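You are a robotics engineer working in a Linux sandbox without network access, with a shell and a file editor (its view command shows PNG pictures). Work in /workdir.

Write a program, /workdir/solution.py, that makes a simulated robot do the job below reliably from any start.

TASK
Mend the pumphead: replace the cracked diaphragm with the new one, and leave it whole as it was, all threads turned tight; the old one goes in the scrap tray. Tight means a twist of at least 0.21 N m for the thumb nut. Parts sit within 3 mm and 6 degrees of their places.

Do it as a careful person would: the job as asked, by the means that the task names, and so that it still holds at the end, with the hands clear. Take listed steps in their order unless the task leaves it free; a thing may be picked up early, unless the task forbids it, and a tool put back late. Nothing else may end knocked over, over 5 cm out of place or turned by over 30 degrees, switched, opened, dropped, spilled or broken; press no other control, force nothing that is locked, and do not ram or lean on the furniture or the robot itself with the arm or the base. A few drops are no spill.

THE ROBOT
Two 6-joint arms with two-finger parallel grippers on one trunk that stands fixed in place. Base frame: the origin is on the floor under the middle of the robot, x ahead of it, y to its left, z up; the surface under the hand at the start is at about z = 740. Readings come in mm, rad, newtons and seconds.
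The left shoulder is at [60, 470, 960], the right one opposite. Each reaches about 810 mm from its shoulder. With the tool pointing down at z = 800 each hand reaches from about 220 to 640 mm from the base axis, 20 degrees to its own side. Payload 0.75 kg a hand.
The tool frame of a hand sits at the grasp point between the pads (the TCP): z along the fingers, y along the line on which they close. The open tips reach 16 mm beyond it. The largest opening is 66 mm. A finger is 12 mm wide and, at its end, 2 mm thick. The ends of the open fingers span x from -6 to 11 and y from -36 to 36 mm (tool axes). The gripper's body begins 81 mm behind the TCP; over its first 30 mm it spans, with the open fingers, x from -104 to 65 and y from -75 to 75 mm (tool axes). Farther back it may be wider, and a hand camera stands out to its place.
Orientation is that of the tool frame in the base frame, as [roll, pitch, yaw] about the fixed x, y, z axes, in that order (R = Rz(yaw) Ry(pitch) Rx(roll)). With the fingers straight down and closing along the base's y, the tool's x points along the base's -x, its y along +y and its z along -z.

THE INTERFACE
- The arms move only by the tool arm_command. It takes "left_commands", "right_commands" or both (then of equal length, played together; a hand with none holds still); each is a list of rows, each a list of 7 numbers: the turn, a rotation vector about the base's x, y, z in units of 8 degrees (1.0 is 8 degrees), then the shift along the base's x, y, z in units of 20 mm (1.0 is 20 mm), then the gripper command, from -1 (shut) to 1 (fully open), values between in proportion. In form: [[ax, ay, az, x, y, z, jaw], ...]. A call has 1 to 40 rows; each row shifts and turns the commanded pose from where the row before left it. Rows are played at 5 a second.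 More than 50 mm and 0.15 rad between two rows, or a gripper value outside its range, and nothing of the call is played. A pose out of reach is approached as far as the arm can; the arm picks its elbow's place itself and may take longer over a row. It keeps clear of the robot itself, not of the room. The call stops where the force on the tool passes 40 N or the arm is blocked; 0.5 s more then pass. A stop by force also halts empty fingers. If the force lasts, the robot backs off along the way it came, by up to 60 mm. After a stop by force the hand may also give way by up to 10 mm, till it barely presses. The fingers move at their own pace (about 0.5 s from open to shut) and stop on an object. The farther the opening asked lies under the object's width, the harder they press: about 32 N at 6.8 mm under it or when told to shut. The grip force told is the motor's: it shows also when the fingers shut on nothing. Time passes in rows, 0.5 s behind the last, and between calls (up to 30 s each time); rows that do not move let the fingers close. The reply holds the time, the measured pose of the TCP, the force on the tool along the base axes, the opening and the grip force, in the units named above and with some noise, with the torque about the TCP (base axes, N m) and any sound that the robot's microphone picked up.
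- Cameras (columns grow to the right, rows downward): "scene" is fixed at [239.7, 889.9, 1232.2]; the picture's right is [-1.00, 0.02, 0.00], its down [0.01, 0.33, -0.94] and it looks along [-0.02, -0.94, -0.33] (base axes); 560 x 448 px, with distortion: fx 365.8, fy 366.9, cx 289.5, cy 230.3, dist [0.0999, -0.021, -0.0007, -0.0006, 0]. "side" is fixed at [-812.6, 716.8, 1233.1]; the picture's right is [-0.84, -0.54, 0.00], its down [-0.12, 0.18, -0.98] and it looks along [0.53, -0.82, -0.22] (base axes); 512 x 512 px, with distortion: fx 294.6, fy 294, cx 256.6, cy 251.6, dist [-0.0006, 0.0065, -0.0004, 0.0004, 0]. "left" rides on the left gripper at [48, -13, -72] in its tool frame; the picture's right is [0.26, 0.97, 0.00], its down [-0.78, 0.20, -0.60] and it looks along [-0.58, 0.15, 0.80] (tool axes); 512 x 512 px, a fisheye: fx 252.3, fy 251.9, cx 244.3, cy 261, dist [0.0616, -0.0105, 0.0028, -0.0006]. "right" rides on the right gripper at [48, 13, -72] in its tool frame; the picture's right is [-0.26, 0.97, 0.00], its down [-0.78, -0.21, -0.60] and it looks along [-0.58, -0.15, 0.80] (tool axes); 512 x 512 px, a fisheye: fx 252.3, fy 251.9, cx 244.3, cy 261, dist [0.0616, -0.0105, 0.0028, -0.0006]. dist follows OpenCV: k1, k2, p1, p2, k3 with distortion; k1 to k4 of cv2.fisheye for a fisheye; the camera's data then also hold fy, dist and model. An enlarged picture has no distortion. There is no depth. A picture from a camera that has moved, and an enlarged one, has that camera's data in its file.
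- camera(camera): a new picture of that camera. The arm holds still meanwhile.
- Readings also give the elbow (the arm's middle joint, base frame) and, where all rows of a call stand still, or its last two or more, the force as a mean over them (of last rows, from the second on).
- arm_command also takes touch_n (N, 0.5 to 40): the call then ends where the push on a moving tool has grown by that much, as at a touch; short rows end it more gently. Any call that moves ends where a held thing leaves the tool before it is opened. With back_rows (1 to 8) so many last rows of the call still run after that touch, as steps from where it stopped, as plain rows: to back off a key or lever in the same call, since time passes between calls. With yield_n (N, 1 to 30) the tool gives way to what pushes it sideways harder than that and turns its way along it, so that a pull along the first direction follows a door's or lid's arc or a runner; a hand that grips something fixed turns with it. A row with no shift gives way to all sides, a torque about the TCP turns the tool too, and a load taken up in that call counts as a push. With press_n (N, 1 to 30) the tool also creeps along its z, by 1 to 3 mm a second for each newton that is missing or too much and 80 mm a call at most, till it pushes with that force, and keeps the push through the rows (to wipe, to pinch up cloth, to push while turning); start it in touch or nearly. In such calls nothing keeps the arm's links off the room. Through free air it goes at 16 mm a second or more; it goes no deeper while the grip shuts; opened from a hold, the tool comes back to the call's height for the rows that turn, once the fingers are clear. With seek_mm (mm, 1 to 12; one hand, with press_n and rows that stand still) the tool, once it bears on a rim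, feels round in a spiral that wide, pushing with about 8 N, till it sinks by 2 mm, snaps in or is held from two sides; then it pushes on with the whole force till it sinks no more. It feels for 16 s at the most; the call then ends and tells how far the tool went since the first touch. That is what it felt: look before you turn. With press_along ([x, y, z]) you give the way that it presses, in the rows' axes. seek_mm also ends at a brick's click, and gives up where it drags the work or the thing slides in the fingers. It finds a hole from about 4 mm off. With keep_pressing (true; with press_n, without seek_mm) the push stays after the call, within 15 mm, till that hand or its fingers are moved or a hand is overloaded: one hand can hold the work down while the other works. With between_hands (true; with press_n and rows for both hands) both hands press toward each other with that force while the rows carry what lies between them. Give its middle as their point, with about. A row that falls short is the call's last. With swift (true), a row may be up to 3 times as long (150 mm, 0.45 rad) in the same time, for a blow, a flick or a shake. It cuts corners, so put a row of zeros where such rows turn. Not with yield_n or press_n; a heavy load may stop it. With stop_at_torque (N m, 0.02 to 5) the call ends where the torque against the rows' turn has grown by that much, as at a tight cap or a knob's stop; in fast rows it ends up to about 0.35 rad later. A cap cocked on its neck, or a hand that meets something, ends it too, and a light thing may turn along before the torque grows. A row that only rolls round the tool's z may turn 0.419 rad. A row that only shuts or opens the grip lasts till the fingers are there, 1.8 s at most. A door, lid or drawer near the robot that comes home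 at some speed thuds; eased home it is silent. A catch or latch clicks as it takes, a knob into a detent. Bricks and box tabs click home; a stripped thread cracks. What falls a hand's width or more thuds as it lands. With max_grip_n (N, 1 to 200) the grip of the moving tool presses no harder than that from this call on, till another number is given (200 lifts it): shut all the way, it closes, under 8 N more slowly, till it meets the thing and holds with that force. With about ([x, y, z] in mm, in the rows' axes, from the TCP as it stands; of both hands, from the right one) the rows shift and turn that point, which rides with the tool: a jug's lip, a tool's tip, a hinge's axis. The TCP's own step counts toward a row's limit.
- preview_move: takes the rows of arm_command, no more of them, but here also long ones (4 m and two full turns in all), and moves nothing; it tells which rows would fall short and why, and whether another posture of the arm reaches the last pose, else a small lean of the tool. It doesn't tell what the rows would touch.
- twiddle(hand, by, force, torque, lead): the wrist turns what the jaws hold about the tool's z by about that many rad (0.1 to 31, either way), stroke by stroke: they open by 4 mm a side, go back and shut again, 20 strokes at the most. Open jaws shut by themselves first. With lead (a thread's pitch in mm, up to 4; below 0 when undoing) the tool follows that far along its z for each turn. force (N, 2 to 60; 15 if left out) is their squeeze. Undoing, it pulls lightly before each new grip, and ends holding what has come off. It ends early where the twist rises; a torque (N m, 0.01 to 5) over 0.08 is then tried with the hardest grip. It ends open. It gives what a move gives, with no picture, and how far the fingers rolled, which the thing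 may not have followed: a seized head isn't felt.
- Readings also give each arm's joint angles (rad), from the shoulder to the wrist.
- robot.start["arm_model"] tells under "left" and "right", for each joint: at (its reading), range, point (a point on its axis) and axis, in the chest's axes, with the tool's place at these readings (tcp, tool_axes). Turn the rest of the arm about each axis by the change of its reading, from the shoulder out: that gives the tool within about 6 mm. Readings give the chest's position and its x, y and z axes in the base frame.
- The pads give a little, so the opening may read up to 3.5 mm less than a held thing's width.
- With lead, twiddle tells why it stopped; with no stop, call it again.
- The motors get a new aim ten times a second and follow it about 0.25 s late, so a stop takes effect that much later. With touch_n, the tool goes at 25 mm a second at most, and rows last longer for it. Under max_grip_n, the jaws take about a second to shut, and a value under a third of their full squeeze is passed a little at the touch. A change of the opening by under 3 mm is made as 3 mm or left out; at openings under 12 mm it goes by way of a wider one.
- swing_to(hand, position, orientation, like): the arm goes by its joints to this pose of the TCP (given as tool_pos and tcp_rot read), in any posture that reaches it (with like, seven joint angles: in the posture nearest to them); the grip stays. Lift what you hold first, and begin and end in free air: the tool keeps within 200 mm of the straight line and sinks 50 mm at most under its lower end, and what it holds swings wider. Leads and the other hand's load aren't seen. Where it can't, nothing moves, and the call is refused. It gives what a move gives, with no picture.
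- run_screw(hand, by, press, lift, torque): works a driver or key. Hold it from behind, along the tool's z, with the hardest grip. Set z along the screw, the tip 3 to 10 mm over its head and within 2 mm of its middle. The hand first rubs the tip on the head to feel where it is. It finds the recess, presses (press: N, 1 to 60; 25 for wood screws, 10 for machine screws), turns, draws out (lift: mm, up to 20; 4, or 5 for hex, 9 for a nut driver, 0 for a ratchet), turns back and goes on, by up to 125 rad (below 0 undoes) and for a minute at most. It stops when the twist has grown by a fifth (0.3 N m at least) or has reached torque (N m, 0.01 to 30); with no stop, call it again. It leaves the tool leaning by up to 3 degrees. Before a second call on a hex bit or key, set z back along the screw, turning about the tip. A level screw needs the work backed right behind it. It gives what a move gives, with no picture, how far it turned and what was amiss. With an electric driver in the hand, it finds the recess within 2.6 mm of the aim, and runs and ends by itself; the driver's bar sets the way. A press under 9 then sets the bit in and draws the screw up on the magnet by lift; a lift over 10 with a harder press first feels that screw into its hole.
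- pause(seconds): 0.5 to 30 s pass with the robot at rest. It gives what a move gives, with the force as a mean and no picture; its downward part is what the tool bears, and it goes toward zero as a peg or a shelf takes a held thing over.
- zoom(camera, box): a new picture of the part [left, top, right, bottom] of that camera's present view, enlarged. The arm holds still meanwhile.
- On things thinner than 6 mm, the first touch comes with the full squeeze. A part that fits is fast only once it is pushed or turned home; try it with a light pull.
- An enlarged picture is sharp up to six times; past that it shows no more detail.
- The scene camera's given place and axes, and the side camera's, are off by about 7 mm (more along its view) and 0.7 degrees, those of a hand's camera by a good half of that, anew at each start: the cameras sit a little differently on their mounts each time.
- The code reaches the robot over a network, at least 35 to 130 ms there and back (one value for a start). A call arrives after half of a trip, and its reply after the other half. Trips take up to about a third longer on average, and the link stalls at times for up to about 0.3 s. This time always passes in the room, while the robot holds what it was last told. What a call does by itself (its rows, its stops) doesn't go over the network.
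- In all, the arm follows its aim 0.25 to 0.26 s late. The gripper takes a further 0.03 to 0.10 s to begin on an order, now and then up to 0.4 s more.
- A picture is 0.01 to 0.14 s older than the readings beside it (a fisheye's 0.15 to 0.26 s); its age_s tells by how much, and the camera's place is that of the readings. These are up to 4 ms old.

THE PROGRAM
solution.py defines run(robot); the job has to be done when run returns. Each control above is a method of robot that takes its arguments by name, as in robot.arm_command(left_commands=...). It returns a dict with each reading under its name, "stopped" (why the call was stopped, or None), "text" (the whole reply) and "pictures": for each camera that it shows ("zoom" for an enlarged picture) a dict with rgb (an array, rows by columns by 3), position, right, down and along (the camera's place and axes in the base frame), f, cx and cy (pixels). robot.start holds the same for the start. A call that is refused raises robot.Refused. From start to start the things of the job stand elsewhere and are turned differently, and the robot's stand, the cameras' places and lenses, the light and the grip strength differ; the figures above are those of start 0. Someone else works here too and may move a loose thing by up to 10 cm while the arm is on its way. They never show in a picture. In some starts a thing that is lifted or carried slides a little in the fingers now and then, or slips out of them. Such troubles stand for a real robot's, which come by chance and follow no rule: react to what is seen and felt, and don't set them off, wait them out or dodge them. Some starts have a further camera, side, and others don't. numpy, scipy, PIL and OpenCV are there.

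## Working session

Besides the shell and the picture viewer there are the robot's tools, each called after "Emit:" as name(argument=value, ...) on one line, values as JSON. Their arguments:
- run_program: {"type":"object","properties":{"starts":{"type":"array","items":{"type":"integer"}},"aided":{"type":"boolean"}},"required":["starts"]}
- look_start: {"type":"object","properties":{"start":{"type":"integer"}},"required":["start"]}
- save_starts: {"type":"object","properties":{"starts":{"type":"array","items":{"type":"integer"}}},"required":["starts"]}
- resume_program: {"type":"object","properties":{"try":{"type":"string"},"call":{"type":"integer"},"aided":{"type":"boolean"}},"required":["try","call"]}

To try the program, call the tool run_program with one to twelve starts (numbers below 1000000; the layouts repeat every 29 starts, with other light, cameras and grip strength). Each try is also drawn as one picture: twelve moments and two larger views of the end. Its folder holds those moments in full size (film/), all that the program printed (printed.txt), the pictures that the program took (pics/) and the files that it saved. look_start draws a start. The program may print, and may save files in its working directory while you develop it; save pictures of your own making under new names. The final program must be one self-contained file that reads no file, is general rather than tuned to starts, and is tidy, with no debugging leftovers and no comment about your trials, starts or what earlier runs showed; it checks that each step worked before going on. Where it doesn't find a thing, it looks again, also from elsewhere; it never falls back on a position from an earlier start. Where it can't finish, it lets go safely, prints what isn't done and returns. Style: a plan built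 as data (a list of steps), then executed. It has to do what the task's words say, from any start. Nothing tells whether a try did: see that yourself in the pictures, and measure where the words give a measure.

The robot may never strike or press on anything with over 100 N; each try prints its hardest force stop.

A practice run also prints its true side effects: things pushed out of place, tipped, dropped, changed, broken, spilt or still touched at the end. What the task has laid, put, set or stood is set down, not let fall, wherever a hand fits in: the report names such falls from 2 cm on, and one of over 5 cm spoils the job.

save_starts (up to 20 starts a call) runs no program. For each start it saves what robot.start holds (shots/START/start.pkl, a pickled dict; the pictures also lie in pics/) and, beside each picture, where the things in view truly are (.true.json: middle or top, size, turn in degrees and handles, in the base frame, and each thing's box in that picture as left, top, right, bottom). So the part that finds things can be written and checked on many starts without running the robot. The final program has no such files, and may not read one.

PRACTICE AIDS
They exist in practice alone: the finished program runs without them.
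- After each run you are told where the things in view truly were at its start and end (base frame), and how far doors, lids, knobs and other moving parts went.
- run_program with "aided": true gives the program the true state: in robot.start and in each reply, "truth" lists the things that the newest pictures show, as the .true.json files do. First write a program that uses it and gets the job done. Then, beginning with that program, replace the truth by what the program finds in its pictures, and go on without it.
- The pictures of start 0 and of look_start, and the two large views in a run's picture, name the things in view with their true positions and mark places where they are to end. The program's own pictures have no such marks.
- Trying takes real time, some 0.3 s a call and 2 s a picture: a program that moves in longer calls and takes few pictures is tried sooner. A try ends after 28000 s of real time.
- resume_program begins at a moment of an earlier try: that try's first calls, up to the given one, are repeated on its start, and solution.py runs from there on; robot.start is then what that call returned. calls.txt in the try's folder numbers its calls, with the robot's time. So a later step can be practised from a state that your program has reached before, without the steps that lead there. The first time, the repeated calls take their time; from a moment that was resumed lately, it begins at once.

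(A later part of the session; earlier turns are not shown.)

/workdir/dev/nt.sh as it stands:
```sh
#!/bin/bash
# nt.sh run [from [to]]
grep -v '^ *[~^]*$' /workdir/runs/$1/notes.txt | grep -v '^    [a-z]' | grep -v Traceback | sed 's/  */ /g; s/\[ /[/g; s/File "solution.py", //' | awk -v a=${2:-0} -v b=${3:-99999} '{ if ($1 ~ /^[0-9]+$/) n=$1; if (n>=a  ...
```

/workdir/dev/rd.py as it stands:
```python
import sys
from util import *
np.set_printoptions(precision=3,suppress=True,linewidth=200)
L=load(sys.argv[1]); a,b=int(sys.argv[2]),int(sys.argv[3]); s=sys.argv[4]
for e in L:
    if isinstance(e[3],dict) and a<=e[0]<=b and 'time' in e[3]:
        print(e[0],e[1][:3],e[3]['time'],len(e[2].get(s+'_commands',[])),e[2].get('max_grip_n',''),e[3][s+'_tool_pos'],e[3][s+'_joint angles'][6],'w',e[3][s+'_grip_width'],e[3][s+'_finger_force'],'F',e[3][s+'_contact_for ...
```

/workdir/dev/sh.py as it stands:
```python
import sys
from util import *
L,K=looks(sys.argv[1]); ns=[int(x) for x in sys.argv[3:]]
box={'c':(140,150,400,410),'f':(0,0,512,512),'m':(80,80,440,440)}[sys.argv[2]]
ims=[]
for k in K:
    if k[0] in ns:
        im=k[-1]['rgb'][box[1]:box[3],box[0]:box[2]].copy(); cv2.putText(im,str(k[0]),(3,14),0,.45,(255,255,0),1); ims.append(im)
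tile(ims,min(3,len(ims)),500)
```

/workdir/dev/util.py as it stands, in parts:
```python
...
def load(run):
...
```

View /tmp/m.png

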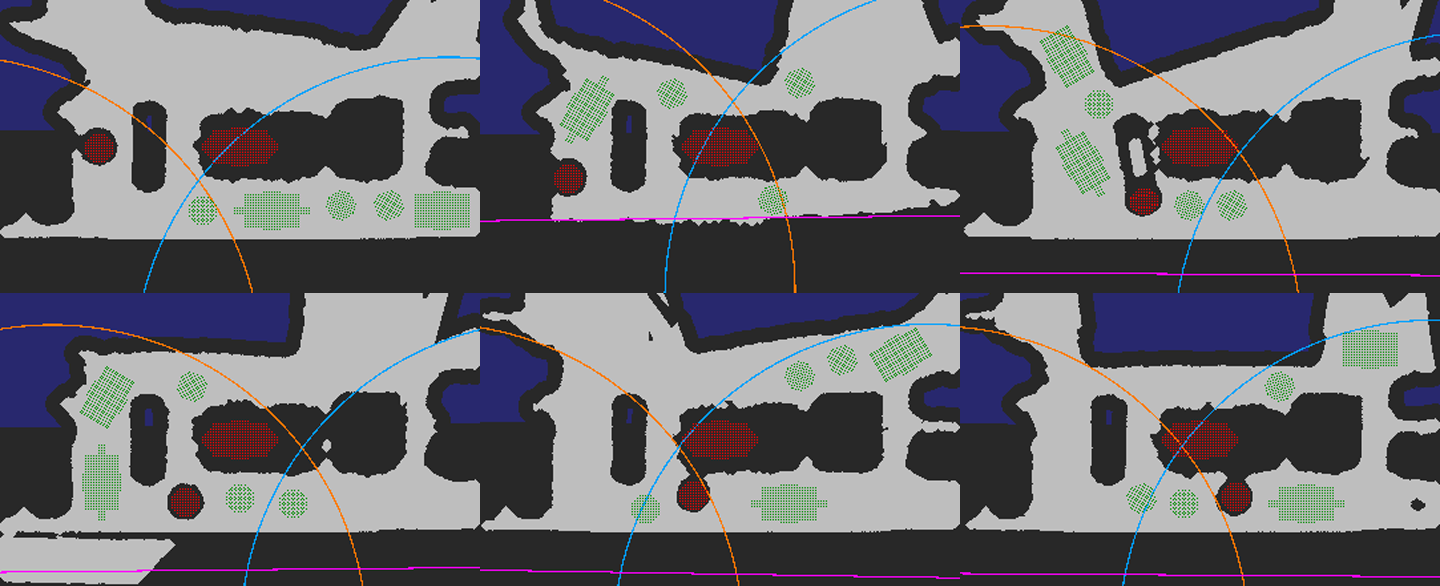

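Emit:
run_program(starts=[1,3,4,5,2,6], aided=true)

```text
start 1: the program ran to its end; ended at 1278 s after 794 calls; force stops 0; side effects: none; picture: runs/023_start1/film.png
truly, at the start (base frame, mm): new diaphragm middle [273.0, 304.0, 752.0], turned 156.0 degrees; valve plate middle [332.0, 20.0, 844.0], turned -90.0 degrees; head cover middle [332.0, 20.0, 862.0], turned -90.0 degrees; thumb nut middle [332.0, 59.0, 878.0], turned -90.0 degrees; thumb nut middle [332.0, -19.0, 878.0], turned -90.0 degrees; scrap tray top [342.0, -215.0, 744.0], turned 90.0 degrees; spare pump middle [332.0, -20.0, 810.0], turned -90.0 degrees; scrap tray middle [342.0, -215.0, 752.0], turned -90.0 degrees; spares block middle [332.0, 190.0, 748.0], turned -90.0 degrees; leaflet middle [597.0, 117.0, 873.0], turned -103.0 degrees; blue plug middle [353.0, 349.0, 746.0], turned 90.0 degrees; blue lead middle [259.0, 373.0, 743.0]; cold pack middle [302.0, -390.0, 748.0], turned -95.0 degrees; sample case middle [412.0, -390.0, 749.0], turned -86.0 degrees; blue plug middle [353.0, 396.0, 746.0], turned 90.0 degrees
truly, at the end (base frame, mm): new diaphragm middle [333.0, 20.0, 833.0], turned 6.0 degrees; valve plate middle [332.0, 20.0, 844.0], turned -90.0 degrees; head cover middle [332.0, 20.0, 862.0], turned -90.0 degrees; thumb nut middle [332.0, 59.0, 878.0], turned -6.0 degrees; thumb nut middle [332.0, -19.0, 878.0], turned -11.0 degrees; cracked diaphragm middle [344.0, -214.0, 756.0], turned -60.0 degrees; scrap tray top [342.0, -215.0, 744.0], turned 90.0 degrees; cold pack middle [302.0, -390.0, 748.0], turned -95.0 degrees; blue plug middle [353.0, 396.0, 746.0], turned 90.0 degrees; blue plug middle [353.0, 444.0, 746.0], turned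 90.0 degrees; blue plug middle [353.0, 349.0, 746.0], turned 90.0 degrees; sample case middle [412.0, -390.0, 749.0], turned -86.0 degrees; blue lead middle [259.0, 373.0, 743.0]; blue plug middle [353.0, 491.0, 746.0], turned 90.0 degrees; blue lead middle [259.0, 468.0, 743.0]; brown mailer left inner wall middle [319.0, -506.0, 741.0], turned to 0.0 degrees (shut 90.0, open 0.0)
truly, parts that move: brown mailer left inner wall turns from 90 (shut) to 0 (open) degrees: 0 at the start, 0 to 0 on the way, 0 at the end; brown mailer left wall top turns from 90 (shut) to 0 (open) degrees: 0 at the start, 0 to 0 on the way, 0 at the end; brown mailer left outer wall turns from 90 (shut) to 0 (open) degrees: -0 at the start, -0 to -0 on the way, -0 at the end; brown mailer left back ear turns from 90 (shut) to 0 (open) degrees: 0 at the start, 0 to 0 on the way, 0 at the end; brown mailer left front ear turns from 90 (shut) to 0 (open) degrees: -0 at the start, -0 to -0 on the way, -0 at the end; brown mailer left lid wing turns from 90 (shut) to 0 (open) degrees: 0 at the start, 0 to 0 on the way, 0 at the end
Trouble while trying to lift off the head cover: there is no room for the head cover.
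DONE

start 3: the program ran to its end; ended at 1494 s after 864 calls; force stops 1, the hardest at 40 N; side effects: none; picture: runs/023_start3/film.png
truly, at the start (base frame, mm): new diaphragm middle [329.0, 176.0, 753.0], turned -49.0 degrees; valve plate middle [432.0, 70.0, 844.0], turned -90.0 degrees; head cover middle [432.0, 70.0, 862.0], turned -90.0 degrees; thumb nut middle [432.0, 109.0, 878.0], turned -90.0 degrees; thumb nut middle [432.0, 31.0, 878.0], turned -90.0 degrees; scrap tray top [442.0, -165.0, 744.0], turned 90.0 degrees; spare pump middle [432.0, 30.0, 810.0], turned -90.0 degrees; scrap tray middle [442.0, -165.0, 752.0], turned -90.0 degrees; spares block middle [408.0, 190.0, 748.0], turned -80.0 degrees; cold pack middle [402.0, -340.0, 748.0], turned -95.0 degrees
truly, at the end (base frame, mm): new diaphragm middle [432.0, 70.0, 833.0], turned 44.0 degrees; valve plate middle [432.0, 70.0, 844.0], turned -90.0 degrees; head cover middle [433.0, 70.0, 862.0], turned -90.0 degrees; thumb nut middle [432.0, 109.0, 878.0], turned 5.0 degrees; thumb nut middle [432.0, 31.0, 878.0], turned 73.0 degrees; cracked diaphragm middle [445.0, -165.0, 756.0], turned -90.0 degrees; scrap tray top [442.0, -165.0, 744.0], turned 90.0 degrees; blue lead middle [358.0, 423.0, 743.0]; cold pack middle [402.0, -340.0, 748.0], turned -95.0 degrees; blue plug middle [453.0, 400.0, 746.0], turned 90.0 degrees; brown mailer left inner wall middle [420.0, -456.0, 741.0], turned to 0.0 degrees (shut 90.0, open 0.0); blue lead middle [358.0, 518.0, 743.0]; blue plug middle [453.0, 446.0, 746.0], turned 90.0 degrees; brown mailer left wall top middle [420.0, -490.0, 741.0], turned to 0.0 degrees (shut 90.0, open 0.0); brown mailer left front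 ear middle [331.0, -534.0, 741.0], turned to -0.0 degrees (shut 90.0, open 0.0); blue plug middle [453.0, 495.0, 746.0], turned 90.0 degrees
truly, parts that move: brown mailer left inner wall turns from 90 (shut) to 0 (open) degrees: 0 at the start, 0 to 0 on the way, 0 at the end; brown mailer left wall top turns from 90 (shut) to 0 (open) degrees: 0 at the start, 0 to 0 on the way, 0 at the end; brown mailer left front ear turns from 90 (shut) to 0 (open) degrees: -0 at the start, -0 to -0 on the way, -0 at the end; brown mailer left outer wall turns from 90 (shut) to 0 (open) degrees: -0 at the start, -0 to -0 on the way, -0 at the end; brown mailer left back ear turns from 90 (shut) to 0 (open) degrees: 0 at the start, 0 to 0 on the way, 0 at the end
Trouble while trying to screw on the motor-side nut: stopped in row 28 (left hand): the force on the tool passed its limit at 40 N (the readings are from after the stop); the commanded pose is now the measured one.
Trouble while trying to screw on the motor-side nut: the fingers missed the motor-side nut.
DONE

start 4: the program ran to its end; ended at 1436 s after 877 calls; force stops 0; side effects: none; picture: runs/023_start4/film.png
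truly, at the start (base frame, mm): new diaphragm middle [315.0, 222.0, 752.0], turned 144.0 degrees; valve plate middle [432.0, 120.0, 844.0], turned -90.0 degrees; head cover middle [432.0, 120.0, 862.0], turned -90.0 degrees; thumb nut middle [432.0, 159.0, 878.0], turned -90.0 degrees; thumb nut middle [432.0, 81.0, 878.0], turned -90.0 degrees; scrap tray top [442.0, -115.0, 744.0], turned 90.0 degrees; spares block middle [432.0, 290.0, 748.0], turned -90.0 degrees; spare pump middle [432.0, 80.0, 810.0], turned -90.0 degrees; blue plug middle [453.0, 450.0, 746.0], turned 90.0 degrees; blue lead middle [358.0, 473.0, 743.0]; scrap tray middle [442.0, -115.0, 752.0], turned -90.0 degrees; blue plug middle [453.0, 496.0, 746.0], turned 90.0 degrees; leaflet middle [706.0, 226.0, 873.0], turned -93.0 degrees; blue plug middle [453.0, 545.0, 746.0], turned 90.0 degrees; cold pack middle [402.0, -290.0, 748.0], turned -95.0 degrees; blue lead middle [358.0, 568.0, 743.0]
truly, at the end (base frame, mm): new diaphragm middle [432.0, 120.0, 833.0], turned -5.0 degrees; valve plate middle [432.0, 120.0, 844.0], turned -90.0 degrees; head cover middle [432.0, 120.0, 862.0], turned -90.0 degrees; thumb nut middle [432.0, 159.0, 878.0], turned -17.0 degrees; thumb nut middle [432.0, 81.0, 878.0], turned -153.0 degrees; cracked diaphragm middle [442.0, -115.0, 756.0], turned 30.0 degrees; scrap tray top [442.0, -115.0, 744.0], turned 90.0 degrees; blue lead middle [358.0, 473.0, 743.0]; brown mailer left front ear middle [331.0, -484.0, 741.0], turned to -0.0 degrees (shut 90.0, open 0.0); brown mailer left inner wall middle [420.0, -406.0, 741.0], turned to 0.0 degrees (shut 90.0, open 0.0); brown mailer left wall top middle [420.0, -440.0, 741.0], turned to 0.0 degrees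 (shut 90.0, open 0.0); cold pack middle [402.0, -290.0, 748.0], turned -95.0 degrees; blue plug middle [453.0, 450.0, 746.0], turned 90.0 degrees; brown mailer left outer wall middle [420.0, -475.0, 741.0], turned to -0.0 degrees (shut 90.0, open 0.0); spares block middle [432.0, 290.0, 748.0], turned -90.0 degrees; blue plug middle [453.0, 496.0, 746.0], turned 90.0 degrees
truly, parts that move: brown mailer left front ear turns from 90 (shut) to 0 (open) degrees: -0 at the start, -0 to -0 on the way, -0 at the end; brown mailer left inner wall turns from 90 (shut) to 0 (open) degrees: 0 at the start, 0 to 0 on the way, 0 at the end; brown mailer left wall top turns from 90 (shut) to 0 (open) degrees: 0 at the start, 0 to 0 on the way, 0 at the end; brown mailer left outer wall turns from 90 (shut) to 0 (open) degrees: -0 at the start, -0 to -0 on the way, -0 at the end; brown mailer left back ear turns from 90 (shut) to 0 (open) degrees: 0 at the start, 0 to 0 on the way, 0 at the end; brown mailer front wall turns from 90 (shut) to 0 (open) degrees: 0 at the start, 0 to 0 on the way, 0 at the end
Trouble while trying to screw on the motor-side nut: the motor-side nut is not where it was.
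DONE

start 5: the program ran to its end; ended at 1309 s after 818 calls; force stops 0; side effects: none; picture: runs/023_start5/film.png
truly, at the start (base frame, mm): new diaphragm middle [327.0, -30.0, 752.0], turned -83.0 degrees; valve plate middle [432.0, -80.0, 844.0], turned -90.0 degrees; head cover middle [432.0, -80.0, 862.0], turned -90.0 degrees; thumb nut middle [432.0, -41.0, 878.0], turned -90.0 degrees; thumb nut middle [432.0, -119.0, 878.0], turned -90.0 degrees; scrap tray top [442.0, -315.0, 744.0], turned 90.0 degrees; spare pump middle [432.0, -120.0, 810.0], turned -90.0 degrees; spares block middle [432.0, 90.0, 748.0], turned -90.0 degrees; scrap tray middle [442.0, -315.0, 752.0], turned -90.0 degrees; blue plug middle [453.0, 249.0, 746.0], turned 90.0 degrees; blue lead middle [359.0, 273.0, 743.0]; cold pack middle [402.0, -490.0, 748.0], turned -95.0 degrees; blue plug middle [453.0, 296.0, 746.0], turned 90.0 degrees; sample case middle [512.0, -490.0, 749.0], turned -86.0 degrees; blue plug middle [453.0, 344.0, 746.0], turned 90.0 degrees; blue lead middle [359.0, 368.0, 743.0]
truly, at the end (base frame, mm): new diaphragm middle [433.0, -79.0, 833.0], turned -114.0 degrees; valve plate middle [433.0, -79.0, 844.0], turned -91.0 degrees; head cover middle [433.0, -79.0, 862.0], turned -91.0 degrees; thumb nut middle [433.0, -40.0, 878.0], turned -114.0 degrees; thumb nut middle [433.0, -118.0, 878.0], turned 113.0 degrees; cracked diaphragm middle [442.0, -316.0, 756.0], turned -90.0 degrees; scrap tray top [442.0, -315.0, 744.0], turned 90.0 degrees; blue lead middle [359.0, 368.0, 743.0]; cold pack middle [402.0, -490.0, 748.0], turned -95.0 degrees; blue plug middle [453.0, 391.0, 746.0], turned 90.0 degrees; blue plug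 middle [453.0, 438.0, 746.0], turned 90.0 degrees; blue plug middle [453.0, 344.0, 746.0], turned 90.0 degrees; blue lead middle [359.0, 273.0, 743.0]; scrap tray middle [442.0, -315.0, 752.0], turned -90.0 degrees; blue plug middle [453.0, 296.0, 746.0], turned 90.0 degrees; blue plug middle [453.0, 249.0, 746.0], turned 90.0 degrees
truly, parts that move: brown mailer left inner wall turns from 90 (shut) to 0 (open) degrees: 0 at the start, 0 to 0 on the way, 0 at the end; brown mailer left wall top turns from 90 (shut) to 0 (open) degrees: 0 at the start, 0 to 0 on the way, 0 at the end; brown mailer left front ear turns from 90 (shut) to 0 (open) degrees: -0 at the start, -0 to -0 on the way, -0 at the end
DONE

start 2: the program ran to its end; ended at 744 s after 454 calls; force stops 0; side effects: none; picture: runs/023_start2/film.png
truly, at the start (base frame, mm): new diaphragm middle [425.0, 283.0, 752.0], turned -121.0 degrees; valve plate middle [382.0, 20.0, 844.0], turned -90.0 degrees; head cover middle [382.0, 20.0, 862.0], turned -90.0 degrees; thumb nut middle [382.0, 59.0, 878.0], turned -90.0 degrees; thumb nut middle [382.0, -19.0, 878.0], turned -90.0 degrees; scrap tray top [392.0, -215.0, 744.0], turned 90.0 degrees; spare pump middle [382.0, -20.0, 810.0], turned -90.0 degrees; spares block middle [382.0, 190.0, 748.0], turned -90.0 degrees; scrap tray middle [392.0, -215.0, 752.0], turned -90.0 degrees; blue plug middle [403.0, 349.0, 746.0], turned 90.0 degrees; blue lead middle [309.0, 373.0, 743.0]; blue plug middle [403.0, 396.0, 746.0], turned 90.0 degrees; leaflet middle [670.0, -2.0, 873.0], turned -101.0 degrees; cold pack middle [352.0, -390.0, 748.0], turned -95.0 degrees; blue plug middle [403.0, 444.0, 746.0], turned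 90.0 degrees; sample case middle [462.0, -390.0, 749.0], turned -86.0 degrees
truly, at the end (base frame, mm): new diaphragm middle [383.0, 19.0, 833.0], turned 64.0 degrees; valve plate middle [337.0, 113.0, 750.0], turned -169.0 degrees; head cover middle [524.0, 157.0, 748.0], turned -90.0 degrees; thumb nut middle [273.0, 89.0, 748.0], turned 163.0 degrees; thumb nut middle [263.0, -87.0, 748.0], turned -130.0 degrees; cracked diaphragm middle [392.0, -213.0, 756.0], turned 140.0 degrees; scrap tray top [392.0, -215.0, 744.0], turned 90.0 degrees; spare pump middle [382.0, -20.0, 810.0], turned -90.0 degrees; cold pack middle [352.0, -390.0, 748.0], turned -95.0 degrees; brown mailer left inner wall middle [369.0, -506.0, 741.0], turned to 0.0 degrees (shut 90.0, open 0.0); spares block middle [382.0, 190.0, 748.0], turned -90.0 degrees; sample case middle [462.0, -390.0, 749.0], turned -86.0 degrees; brown mailer left wall top middle [369.0, -540.0, 741.0], turned to 0.0 degrees (shut 90.0, open 0.0); leaflet middle [670.0, -2.0, 873.0], turned -101.0 degrees; brown mailer left outer wall middle [369.0, -575.0, 741.0], turned to -0.0 degrees (shut 90.0, open 0.0); brown mailer left front ear middle [280.0, -584.0, 741.0], turned to -0.0 degrees (shut 90.0, open 0.0)
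truly, parts that move: brown mailer left inner wall turns from 90 (shut) to 0 (open) degrees: 0 at the start, 0 to 0 on the way, 0 at the end; brown mailer left wall top turns from 90 (shut) to 0 (open) degrees: 0 at the start, 0 to 0 on the way, 0 at the end; brown mailer left outer wall turns from 90 (shut) to 0 (open) degrees: -0 at the start, -0 to -0 on the way, -0 at the end; brown mailer left front ear turns from 90 (shut) to 0 (open) degrees: -0 at the start, -0 to -0 on the way, -0 at the end; brown mailer left back ear turns from 90 (shut) to 0 (open) degrees: 0 at the start, 0 to 0 on the way, 0 at the end
Trouble while trying to lift off the valve plate: stopped in row 10 (left hand): the held thing left the tool; the commanded pose is now the measured one.
Trouble while trying to put back the valve plate: no hand can get at the valve plate.
Trouble while trying to put back the valve plate: no hand can get at the valve plate.
Trouble while trying to put back the valve plate: no hand can get at the valve plate.
GAVE UP put back valve plate

start 6: the program ran to its end; ended at 1689 s after 959 calls; force stops 0; side effects: none; picture: runs/023_start6/film.png
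truly, at the start (base frame, mm): new diaphragm middle [345.0, 211.0, 752.0], turned 17.0 degrees; valve plate middle [382.0, -30.0, 844.0], turned -90.0 degrees; head cover middle [382.0, -30.0, 862.0], turned -90.0 degrees; thumb nut middle [382.0, 9.0, 878.0], turned -90.0 degrees; thumb nut middle [382.0, -69.0, 878.0], turned -90.0 degrees; scrap tray top [392.0, -265.0, 744.0], turned 90.0 degrees; scrap tray middle [392.0, -265.0, 752.0], turned -90.0 degrees; leaflet middle [586.0, -127.0, 873.0], turned -92.0 degrees; spare pump middle [382.0, -70.0, 810.0], turned -90.0 degrees; sample case middle [462.0, -440.0, 749.0], turned -86.0 degrees; cold pack middle [352.0, -440.0, 748.0], turned -95.0 degrees; spares block middle [382.0, 140.0, 748.0], turned -90.0 degrees; brown mailer left inner wall middle [369.0, -556.0, 741.0], turned to 0.0 degrees (shut 90.0, open 0.0); blue lead middle [309.0, 323.0, 743.0]; blue plug middle [403.0, 299.0, 746.0], turned 90.0 degrees
truly, at the end (base frame, mm): new diaphragm middle [382.0, -29.0, 833.0], turned 32.0 degrees; valve plate middle [382.0, -29.0, 844.0], turned -90.0 degrees; head cover middle [382.0, -30.0, 862.0], turned -90.0 degrees; thumb nut middle [382.0, 9.0, 878.0], turned -70.0 degrees; thumb nut middle [382.0, -69.0, 878.0], turned 102.0 degrees; cracked diaphragm middle [393.0, -261.0, 756.0], turned 105.0 degrees; scrap tray top [392.0, -265.0, 744.0], turned 90.0 degrees; cold pack middle [352.0, -440.0, 748.0], turned -95.0 degrees; blue lead middle [309.0, 418.0, 743.0]; blue plug middle [403.0, 394.0, 746.0], turned 90.0 degrees; blue plug middle [403.0, 441.0, 746.0], turned 90.0 degrees; blue lead middle [309.0, 323.0, 743.0]; blue plug middle [403.0, 346.0, 746.0], turned 90.0 degrees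; blue plug middle [403.0, 488.0, 746.0], turned 90.0 degrees; blue plug middle [403.0, 299.0, 746.0], turned 90.0 degrees; sample case middle [462.0, -440.0, 749.0], turned -86.0 degrees
truly, parts that move: brown mailer left inner wall turns from 90 (shut) to 0 (open) degrees: 0 at the start, 0 to 0 on the way, 0 at the end; brown mailer left wall top turns from 90 (shut) to 0 (open) degrees: 0 at the start, 0 to 0 on the way, 0 at the end; brown mailer left outer wall turns from 90 (shut) to 0 (open) degrees: -0 at the start, -0 to -0 on the way, -0 at the end; brown mailer left front ear turns from 90 (shut) to 0 (open) degrees: -0 at the start, -0 to -0 on the way, -0 at the end
Trouble while trying to unscrew the outer nut: the outer nut slipped out of the fingers.
Trouble while trying to screw on the outer nut: the fingers missed the outer nut.
Trouble while trying to screw on the outer nut: the fingers missed the outer nut.
Trouble while trying to screw on the motor-side nut: stopped in row 1 (right hand): the held thing left the tool; the commanded pose is now the measured one.
DONE
```

```bash
cd /workdir/dev; cat > tb.sh <<'E'
#!/bin/bash
# tb.sh run [lines before] [after]: context of troubles
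grep -v '^ *[~^]*$' /workdir/runs/$1/notes.txt | grep -v '^    [a-z]' | grep -v Traceback | grep -v 'stop_at_torque.*torque' | sed -E 's/  +/ /g; s/\[ /[/g; s/np.float64//g; s/([0-9]\.[0-9])[0-9]+/\1/g' | awk '/File "solution/{f=f" "$NF; next} /Trouble:/{print "TROUBLE" f " : " substr($0,20,50); f=""; next} {print}' | grep -B${2:-3} -A${3:-0} TROUBLE | cut -c1-${W:-150}
E
chmod +x tb.sh; for s in 3 4 6; do echo S$s; ./tb.sh 023_start$s 3 0; done; ./tb.sh 023_start2 3 5 | head -10
```

```text
S3
671 held motor-side nut 0.8 0.8 54 at [-0.2 -41.1 140.7] 13.3 true [0 39 138] y5 t0 [-1 -39 149] y-56 t13
671 stand [-0. 0. 0.] [0.7 -3.4 7.0] [-0.2 -2.0 3.2] [-4.5, 6.2, -0.8]
673 >> arm_command {'stop_at_torque': 0.1} stopped in row 28 (left hand): the force on the tool passed its limit at 40 N (the readings are from after 
TROUBLE start_thread roll_to roll play :  stopped in row 28 (left hand): the force on the t
--
782 sight motor-side nut 0.8 78 [0.1 -39.2 131.4] 0.1 true [0 39 138] y5 t0 [0 -39 139] y9 t0
790 ran 1.4 -0.1 -0.0
794 sight motor-side nut 0.8 63 [-0.0 -39.1 130.2] 0.1 true [0 39 138] y5 t0 [0 -39 138] y81 t0
TROUBLE tighten grip_nut close_on require :  the fingers missed the motor-side nut
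S4
704 turned 0.0 [-6.7, 6.5, -2.1]
706 held motor-side nut 0.2 0.3 25 at [-0.0 -41.7 140.0] 7.6 true [0 39 138] y-17 t0 [2 -43 150] y40 t21
710 sight motor-side nut 0.3 26 [0.6 -44.1 144.7] 7.5 true [0 39 138] y-17 t0 [4 -45 159] y40 t22
TROUBLE start_thread comes_up sight require :  the motor-side nut is not where it was
S6
222 sight outer nut 0.8 55 [-0.8 39.6 137.6] 0.0 true [0 39 146] y-10 t0 [-119 82 8] y-178 t0
225 sight outer nut 0.8 55 [-1.5 40.0 142.1] 0.1 true [-2 40 151] y-10 t0 [-119 82 8] y-178 t0
225 pull 4.5 4.5 [0.4, -1.6, -0.4]
TROUBLE unscrew draw_up sight_held require :  the outer nut slipped out of the fingers
--
646 sight outer nut 0.8 77 [-0.3 39.4 131.0] 0.2 true [0 39 139] y-140 t0 [-119 82 8] y-178 t0
651 ran 1.0 -0.1 0.0
655 sight outer nut 0.6 58 [-1.0 39.3 130.7] 0.1 true [0 39 138] y-57 t0 [-119 82 8] y-178 t0
TROUBLE tighten grip_nut close_on require :  the fingers missed the outer nut
--
687 sight outer nut 0.8 76 [-0.6 39.4 129.9] 0.2 true [0 39 138] y-57 t0 [-119 82 8] y-178 t0
692 ran -0.0 -0.2 0.0
696 sight outer nut 0.6 60 [-1.0 39.4 130.3] 0.2 true [0 39 138] y-65 t0 [-119 82 8] y-178 t0
TROUBLE tighten grip_nut close_on require :  the fingers missed the outer nut
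--
852 ran 0.3 -0.0 -0.0
856 sight motor-side nut 0.7 67 [-0.0 -39.8 129.7] 0.2 true [0 39 138] y-70 t0 [0 -39 138] y110 t0
865 >> arm_command {} stopped in row 1 (right hand): the held thing left the tool; the commanded pose is now the measured one []
TROUBLE screw_on tighten roll play :  stopped in row 1 (right hand): the held thing lef
336 held valve plate 0.9 0.9 138 [-0.0 -0.0 -0.0 -0.1 -0.0 0.0] at [0.6 0.1 150.6] 0.3 true [1 -1 161] y-90 t0
336 spot valve plate left 5.0 [-80. 260. 0. 0. 0. -90.0]
337 >> arm_command {} stopped in row 10 (left hand): the held thing left the tool; the commanded pose is now the measured one ['heard: thud']
TROUBLE move follow send play :  stopped in row 10 (left hand): the held thing lef
346 check pump 0.8 287 [-0.0 0.3 -1.3 -0.2 0.9 -0.0]
352 seen valve plate 0.9 166 [-45.7 94. 0.3] 0.7
355 again valve plate 0.8 188 [-44.9 93.3 -0.0] 1.5
355 === STEP 6 scrap cracked diaphragm 711 24
361 seen scrap tray 0.9 161 [9.5 -235.7 -1.1] 1.7
--
```

```bash
cd /workdir/dev; W=170 ./nt.sh 023_start3 652 690 | grep -v "^ line" | sed 's/\[0 39 138\] y5 t0//; s/np.float64//g'; python3 rd.py 023_start3 788 803 left | cut -c1-120; echo;  python3 rd.py 023_start6 650 667 left | cut -c1-120; python3 rd.py 023_start6 855 866 right | cut -c1-120; python3 sh.py 023_start3 m 663 667 671
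```

```text
654 held motor-side nut 0.81 0.75 49 at [1.64 -44.52 142.68] 1.67 true  [2 -44 151] y-51 t1
654 stand [0. 0. 0.] [2.98 -4.29 6.59] [1.65 -5.39 5.18] [-8.1, 10.0, -1.8]
656 turned 0.02 [2.8, -3.4, 2.0]
658 held motor-side nut 0.36 0.94 60 [0.04 0.05 0.91 11.23 0.16 0. ] at [3.8 -46.7 143.24] 13.37 true  [2 -45 151] y-15 t12
662 sight motor-side nut 0.97 64 [3.97 -51.72 149.64] 13.59 true  [3 -50 158] y-15 t13
662 pull 6.79 6.4 [0.1, 1.1, -2.1]
667 held motor-side nut 0.2 0.78 52 [0.06 -0.03 -1.74 1.76 0.11 -0. ] at [1.52 -44.07 147.32] 13.4 true  [1 -42 155] y-56 t13
671 held motor-side nut 0.81 0.81 54 at [-0.21 -41.18 140.71] 13.36 true  [-1 -39 149] y-56 t13
671 stand [-0. 0. 0.] [0.78 -3.43 7.02] [-0.2 -2.05 3.21] [-4.5, 6.2, -0.8]
673 >> arm_command {'stop_at_torque': 0.15} stopped in row 28 (left hand): the force on the tool passed its limit at 40 N (the readings are from after the stop); the comm
<run_path>.Trouble: stopped in row 28 (left hand): the force on the tool passed its limit at 40 N (the readings are from after the stop); the commanded pose is now the me
676 spot motor-side nut left 1.64 [-110. 0. 0. 0. 0. 45.]
679 held motor-side nut 0.36 0.99 66 [-0.03 0.31 -1.45 -14.32 -0.1 -0.01] at [-108.39 0.54 47.41] 14.09 true  [-109 1 56] y154 t14
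683 held motor-side nut 0.9 0.93 63 at [-109.86 0.6 14.8 ] 0.0 true  [-109 -1 23] y154 t1
686 held motor-side nut 0.81 0.88 60 at [-109.17 -0.84 5.88] 0.11 true  [-109 -2 14] y154 t1
687 down 1.5 [-107.79 -2.58 3.28] [-0.8, 1.0, 1.5]
788 arm 1364.9 3  [430.3, 24.3, 895.6] 2.8 w 42.8 0.0 F [6.3, -7.0, 0.8] [0.14, 0.03, -0.02]
789 arm 1366.9 3 8 [429.3, 25.9, 895.6] 2.8 w 29.4 5.1 F [-7.5, 9.8, -6.5] [-0.12, -0.15, 0.05]
790 arm 1378.2 35  [429.8, 24.7, 894.4] -2.625 w 28.8 8.6 F [5.1, -6.4, 2.2] [0.11, -0.01, -0.14]
791 arm 1379.6 3 200 [429.3, 24.5, 894.4] -2.611 w 42.8 0.1 F [1.8, -1.6, 0.1] [-0.06, -0.15, -0.04]
792 arm 1382.5 11  [429.2, 23.3, 899.0] 1.012 w 42.8 0.0 F [2.2, -3.6, 2.3] [0.13, 0.03, 0.01]
793 pau 1383.6 0  [429.2, 23.3, 898.5] 1.012 w 42.8 0.0 F [3.4, -3.0, 1.9] [0.14, 0.05, 0.01]
795 arm 1386.0 7  [429.1, 23.0, 900.2] 1.016 w 42.8 0.0 F [0.6, -0.8, -3.1] [-0.11, -0.06, 0.03]
796 arm 1388.2 8  [430.6, 22.2, 907.9] 1.011 w 42.8 0.0 F [5.7, -5.9, 0.8] [0.1, 0.06, 0.01]
797 arm 1391.5 13  [431.4, 21.5, 913.8] 1.005 w 42.8 0.0 F [-3.8, 4.7, -1.8] [0.0, -0.08, -0.01]
798 arm 1395.3 16  [432.3, 21.8, 911.3] 1.007 w 42.8 0.1 F [7.9, -10.1, 1.8] [0.07, 0.14, 0.0]
799 arm 1398.9 15  [432.1, 22.9, 916.2] 1.0 w 42.8 0.0 F [-5.1, 5.9, -1.6] [-0.04, -0.11, 0.02]
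800 arm 1403.1 18  [432.1, 23.8, 911.0] 1.0 w 42.8 0.0 F [2.6, -3.4, -0.6] [-0.04, 0.0, -0.01]
801 arm 1404.7 3 200 [432.1, 23.8, 911.3] 1.0 w 0.0 22.9 F [3.2, -3.8, -0.6] [-0.07, 0.04, -0.02]
802 arm 1406.1 3 200 [432.0, 23.8, 911.6] 1.0 w 12.0 0.1 F [3.0, -3.6, -0.8] [-0.09, -0.02, 0.0]
803 arm 1408.9 11  [434.4, 21.3, 960.1] 1.004 w 12.0 0.1 F [-4.6, 4.3, -0.9] [-0.02, -0.12, 0.06]

650 arm 1144.3 3 8 [383.0, 11.1, 891.4] 2.8 w 29.5 6.1 F [-4.4, 6.1, 0.0] [-0.15, -0.11, 0.0]
651 arm 1152.4 35  [382.7, 11.0, 894.0] -2.405 w 28.8 9.4 F [-4.6, 6.6, -1.6] [-0.12, -0.03, -0.12]
652 arm 1154.2 3 200 [382.7, 10.9, 894.0] -2.403 w 42.7 0.1 F [0.7, -0.7, -0.4] [-0.04, 0.02, 0.03]
653 arm 1157.0 10  [381.7, 10.4, 897.1] 1.007 w 42.7 0.3 F [-5.7, 8.2, -1.7] [-0.13, -0.09, 0.0]
654 pau 1158.1 0  [381.5, 10.3, 897.1] 1.011 w 42.7 0.0 F [-6.5, 7.9, -1.0] [-0.1, -0.12, -0.03]
656 arm 1160.2 6  [386.2, 7.4, 902.8] 1.011 w 42.7 0.1 F [6.5, -7.7, 0.6] [0.08, 0.05, 0.02]
657 arm 1162.9 10  [385.6, 7.8, 902.4] 1.005 w 42.7 0.0 F [8.2, -10.3, 1.0] [0.13, 0.07, 0.01]
658 arm 1165.5 10  [386.8, 6.2, 908.9] 1.005 w 42.7 0.1 F [-4.3, 5.3, -1.6] [-0.14, -0.01, 0.01]
659 arm 1169.0 14  [385.9, 7.0, 910.7] 1.005 w 42.7 0.0 F [-1.9, 2.1, -0.8] [-0.03, 0.0, 0.01]
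660 arm 1172.7 15  [386.5, 5.9, 912.6] 1.004 w 42.7 0.0 F [-4.6, 4.9, -1.7] [-0.16, -0.07, 0.03]
661 arm 1176.7 17  [386.8, 5.9, 913.6] 1.004 w 42.7 0.1 F [-0.3, 1.2, -0.3] [-0.01, 0.04, 0.03]
662 arm 1178.2 3 200 [386.8, 5.8, 913.8] 1.004 w 0.0 22.6 F [-1.5, 2.2, -1.3] [-0.07, -0.03, 0.0]
663 arm 1179.6 3 200 [386.8, 5.7, 914.0] 1.004 w 12.0 0.2 F [1.0, -2.2, 0.7] [0.08, 0.06, 0.0]
664 arm 1182.1 9  [389.7, 0.4, 952.3] 1.007 w 12.0 0.2 F [4.1, -7.2, 1.1] [0.11, 0.07, 0.0]
665 arm 1184.0 6  [391.3, -3.2, 1012.2] 1.007 w 12.0 0.0 F [-1.1, 2.4, -2.3] [-0.07, -0.08, 0.0]
666 swi 1186.5 0  [330.7, 399.9, 1025.0] 0.003 w 12.0 0.2 F [5.2, -0.3, 0.9] [0.06, 0.1, -0.01]
667 arm 1187.8 0  [330.5, 400.0, 1024.8] 0.003 w 12.0 0.0 F [4.0, -0.2, 0.5] [0.06, 0.09, 0.0]
855 pau 1546.2 0  [385.0, -70.5, 895.3] -1.021 w 42.7 0.0 F [-4.8, -5.8, 0.0] [0.08, -0.01, -0.06]
857 arm 1548.2 6  [383.3, -65.4, 900.5] -1.019 w 42.7 0.0 F [-0.4, -0.6, -2.3] [0.11, -0.15, -0.01]
858 arm 1550.7 9  [384.3, -66.2, 903.8] -1.014 w 42.7 0.1 F [1.3, 2.2, -0.2] [-0.09, 0.03, 0.01]
859 arm 1553.5 11  [383.9, -66.2, 901.1] -1.011 w 42.7 0.0 F [-1.1, 0.3, 0.1] [0.1, -0.14, 0.01]
860 arm 1556.2 10  [383.7, -66.2, 900.8] -1.012 w 42.7 0.0 F [-0.3, -0.4, -1.8] [0.05, -0.12, 0.0]
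861 arm 1558.9 10  [383.3, -67.3, 901.0] -1.004 w 42.7 0.2 F [-0.2, -0.7, -1.0] [-0.05, -0.09, 0.03]
862 arm 1560.1 3  [383.3, -68.2, 900.9] -1.005 w 42.7 0.0 F [-3.8, -3.4, -1.6] [0.1, -0.15, -0.04]
863 arm 1561.6 3 200 [381.9, -67.6, 900.9] -1.005 w 28.8 33.4 F [-0.6, 0.7, 0.4] [-0.13, 0.03, 0.01]
864 arm 1562.5 1  [381.6, -66.2, 901.1] -0.984 w 28.8 32.8 F [0.7, 1.2, 0.0] [0.04, -0.02, -0.04]
865 arm 1564.0 1  [383.6, -67.7, 903.3] -0.981 w 0.0 23.9 F [-2.3, -2.0, -1.4] [0.12, -0.05, 0.01]
866 arm 1565.8 3 200 [383.6, -67.8, 903.3] -0.981 w 12.0 0.1 F [1.7, 1.4, -0.5] [-0.01, 0.1, -0.03]
```

View /tmp/m.png

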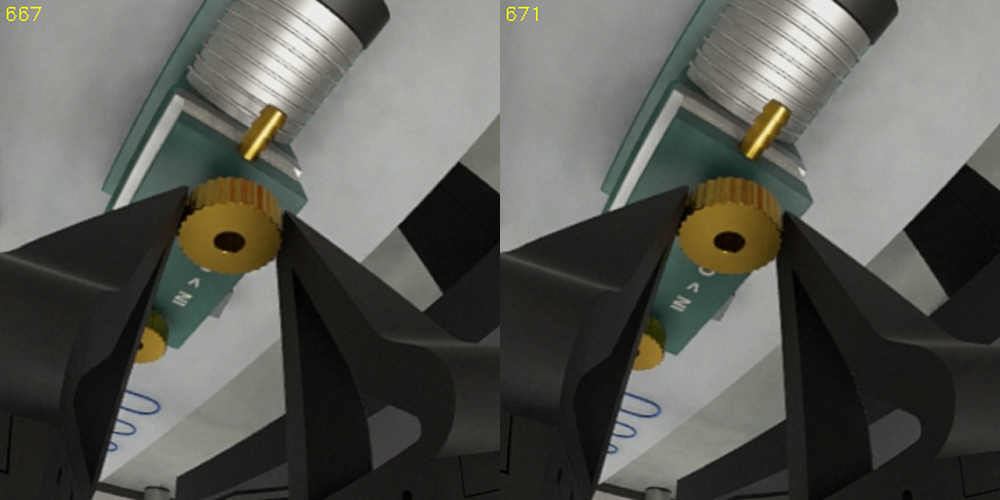

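```bash
cd /workdir/dev; python3 - <<'E'
from util import *
from scipy.spatial.transform import Rotation as R
np.set_printoptions(precision=1,suppress=True)
for run,a,b,s in (('023_start3',789,801,'left'),('023_start6',650,662,'left')):
    L=load(run); p=None
    for e in L:
        if a<=e[0]<=b and isinstance(e[3],dict) and e[1]=='arm_command':
            c=np.array(e[2][s+'_commands']); P=np.array(e[3][s+'_tool_pos']); z=R.from_euler('xyz',e[3][s+'_tcp_rot']).as_matrix()[:,2]
            print(e[0],'sum',c[:,3:6].sum(0)*20,c[:,:3].sum(0)*8,'first',c[0,3:6]*20,'moved',P-p if p is not None else '',np.degrees(z[:2])); p=P
            if e[3]['stopped'] and run[-1]=='3': print([l for l in e[3]['text'].split('\n') if not l.startswith(('left_','right_','chest','time'))])
E
```

```text
789 sum [0. 0. 0.] [0. 0. 0.] first [0. 0. 0.] moved  [ 0.8 -2.3]
790 sum [0. 0. 0.] [  11.2  -21.8 -319.7] first [0. 0. 0.] moved [ 0.5 -1.2 -1.2] [ 1.  -2.6]
["left joints allow a turn about the tool's z of: [0.349, -5.585]", 'stops so far: 1, the hardest at 40 N', 'stopped in row 35 (left hand): the torque grew by the amount asked; the commanded pose is now the measured one']
791 sum [0. 0. 0.] [0. 0. 0.] first [0. 0. 0.] moved [-0.5 -0.2  0. ] [ 1.  -2.7]
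792 sum [0. 0. 0.] [ -3.8   9.5 207.4] first [0. 0. 0.] moved [-0.1 -1.2  4.6] [-0.6 -1. ]
795 sum [ 1.6 -2.7 15.9] [-1.1 -0.9 -0.2] first [ 1.6 -2.7 29.3] moved [-0.1 -0.3  1.2] [-0.7 -1.1]
796 sum [ 0.6 -0.   2.1] [-0.2 -0.4 -0.3] first [ 0.3 -0.5 17.1] moved [ 1.5 -0.8  7.7] [ 0.1 -1.8]
797 sum [ 0.5 -0.1  2.1] [-0.3 -0.4 -0.2] first [ 1.3 -1.1 24.8] moved [ 0.8 -0.7  5.9] [ 0.4 -2.2]
798 sum [ 0.4 -0.1  2.1] [-0.3 -0.3 -0.1] first [ 1.7 -1.7 30.7] moved [ 0.9  0.3 -2.5] [ 0.5 -2.4]
799 sum [-0.2 -0.6  2.1] [-0.3 -0.4 -0.2] first [ 2.  -2.1 28.3] moved [-0.2  1.1  4.9] [ 0.9 -2.7]
800 sum [ 0.3  0.  -0.1] [-0.1 -0.2  0. ] first [ 1.8 -0.5 30.8] moved [ 0.   0.9 -5.2] [ 0.9 -2.6]
801 sum [0. 0. 0.] [0. 0. 0.] first [0. 0. 0.] moved [0.  0.  0.3] [ 0.9 -2.7]
650 sum [0. 0. 0.] [0. 0. 0.] first [0. 0. 0.] moved  [0.7 1.6]
651 sum [0. 0. 0.] [   9.1    0.2 -320.7] first [0. 0. 0.] moved [-0.3 -0.1  2.6] [0.9 1.5]
652 sum [0. 0. 0.] [0. 0. 0.] first [0. 0. 0.] moved [ 0.  -0.1  0. ] [0.9 1.6]
653 sum [0. 0. 0.] [ -3.   -5.2 195. ] first [0. 0. 0.] moved [-1.  -0.5  3.1] [-0.7  3.8]
656 sum [ 2.8 -3.4 13.6] [-1.2 -0.7  0.1] first [ 2.4 -2.5 25.9] moved [ 4.5 -3.   5.7] [-0.4  2.6]
657 sum [-0.2 -0.5  2. ] [-0.3 -0.3 -0.2] first [ 1.9 -3.  20.3] moved [-0.6  0.4 -0.4] [-0.2  2.7]
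658 sum [ 0.  -0.4  2. ] [-0.3 -0.3 -0.1] first [ 2.  -2.2 20. ] moved [ 1.2 -1.6  6.5] [0.3 2. ]
659 sum [ 0.2 -0.2  2. ] [-0.3 -0.2 -0.1] first [ 3.2 -3.5 26.5] moved [-0.9  0.8  1.8] [0.3 1.9]
660 sum [ 0.2 -0.2  2. ] [-0.3 -0.2 -0.1] first [ 2.5 -2.6 28.2] moved [ 0.6 -1.1  1.9] [0.5 1.5]
661 sum [ 0.2 -0.2  2. ] [-0.3 -0.3 -0. ] first [ 3.2 -3.4 30.3] moved [0.3 0.  1. ] [0.8 1.2]
662 sum [0. 0. 0.] [0. 0. 0.] first [0. 0. 0.] moved [ 0.  -0.1  0.2] [0.8 1.2]
```

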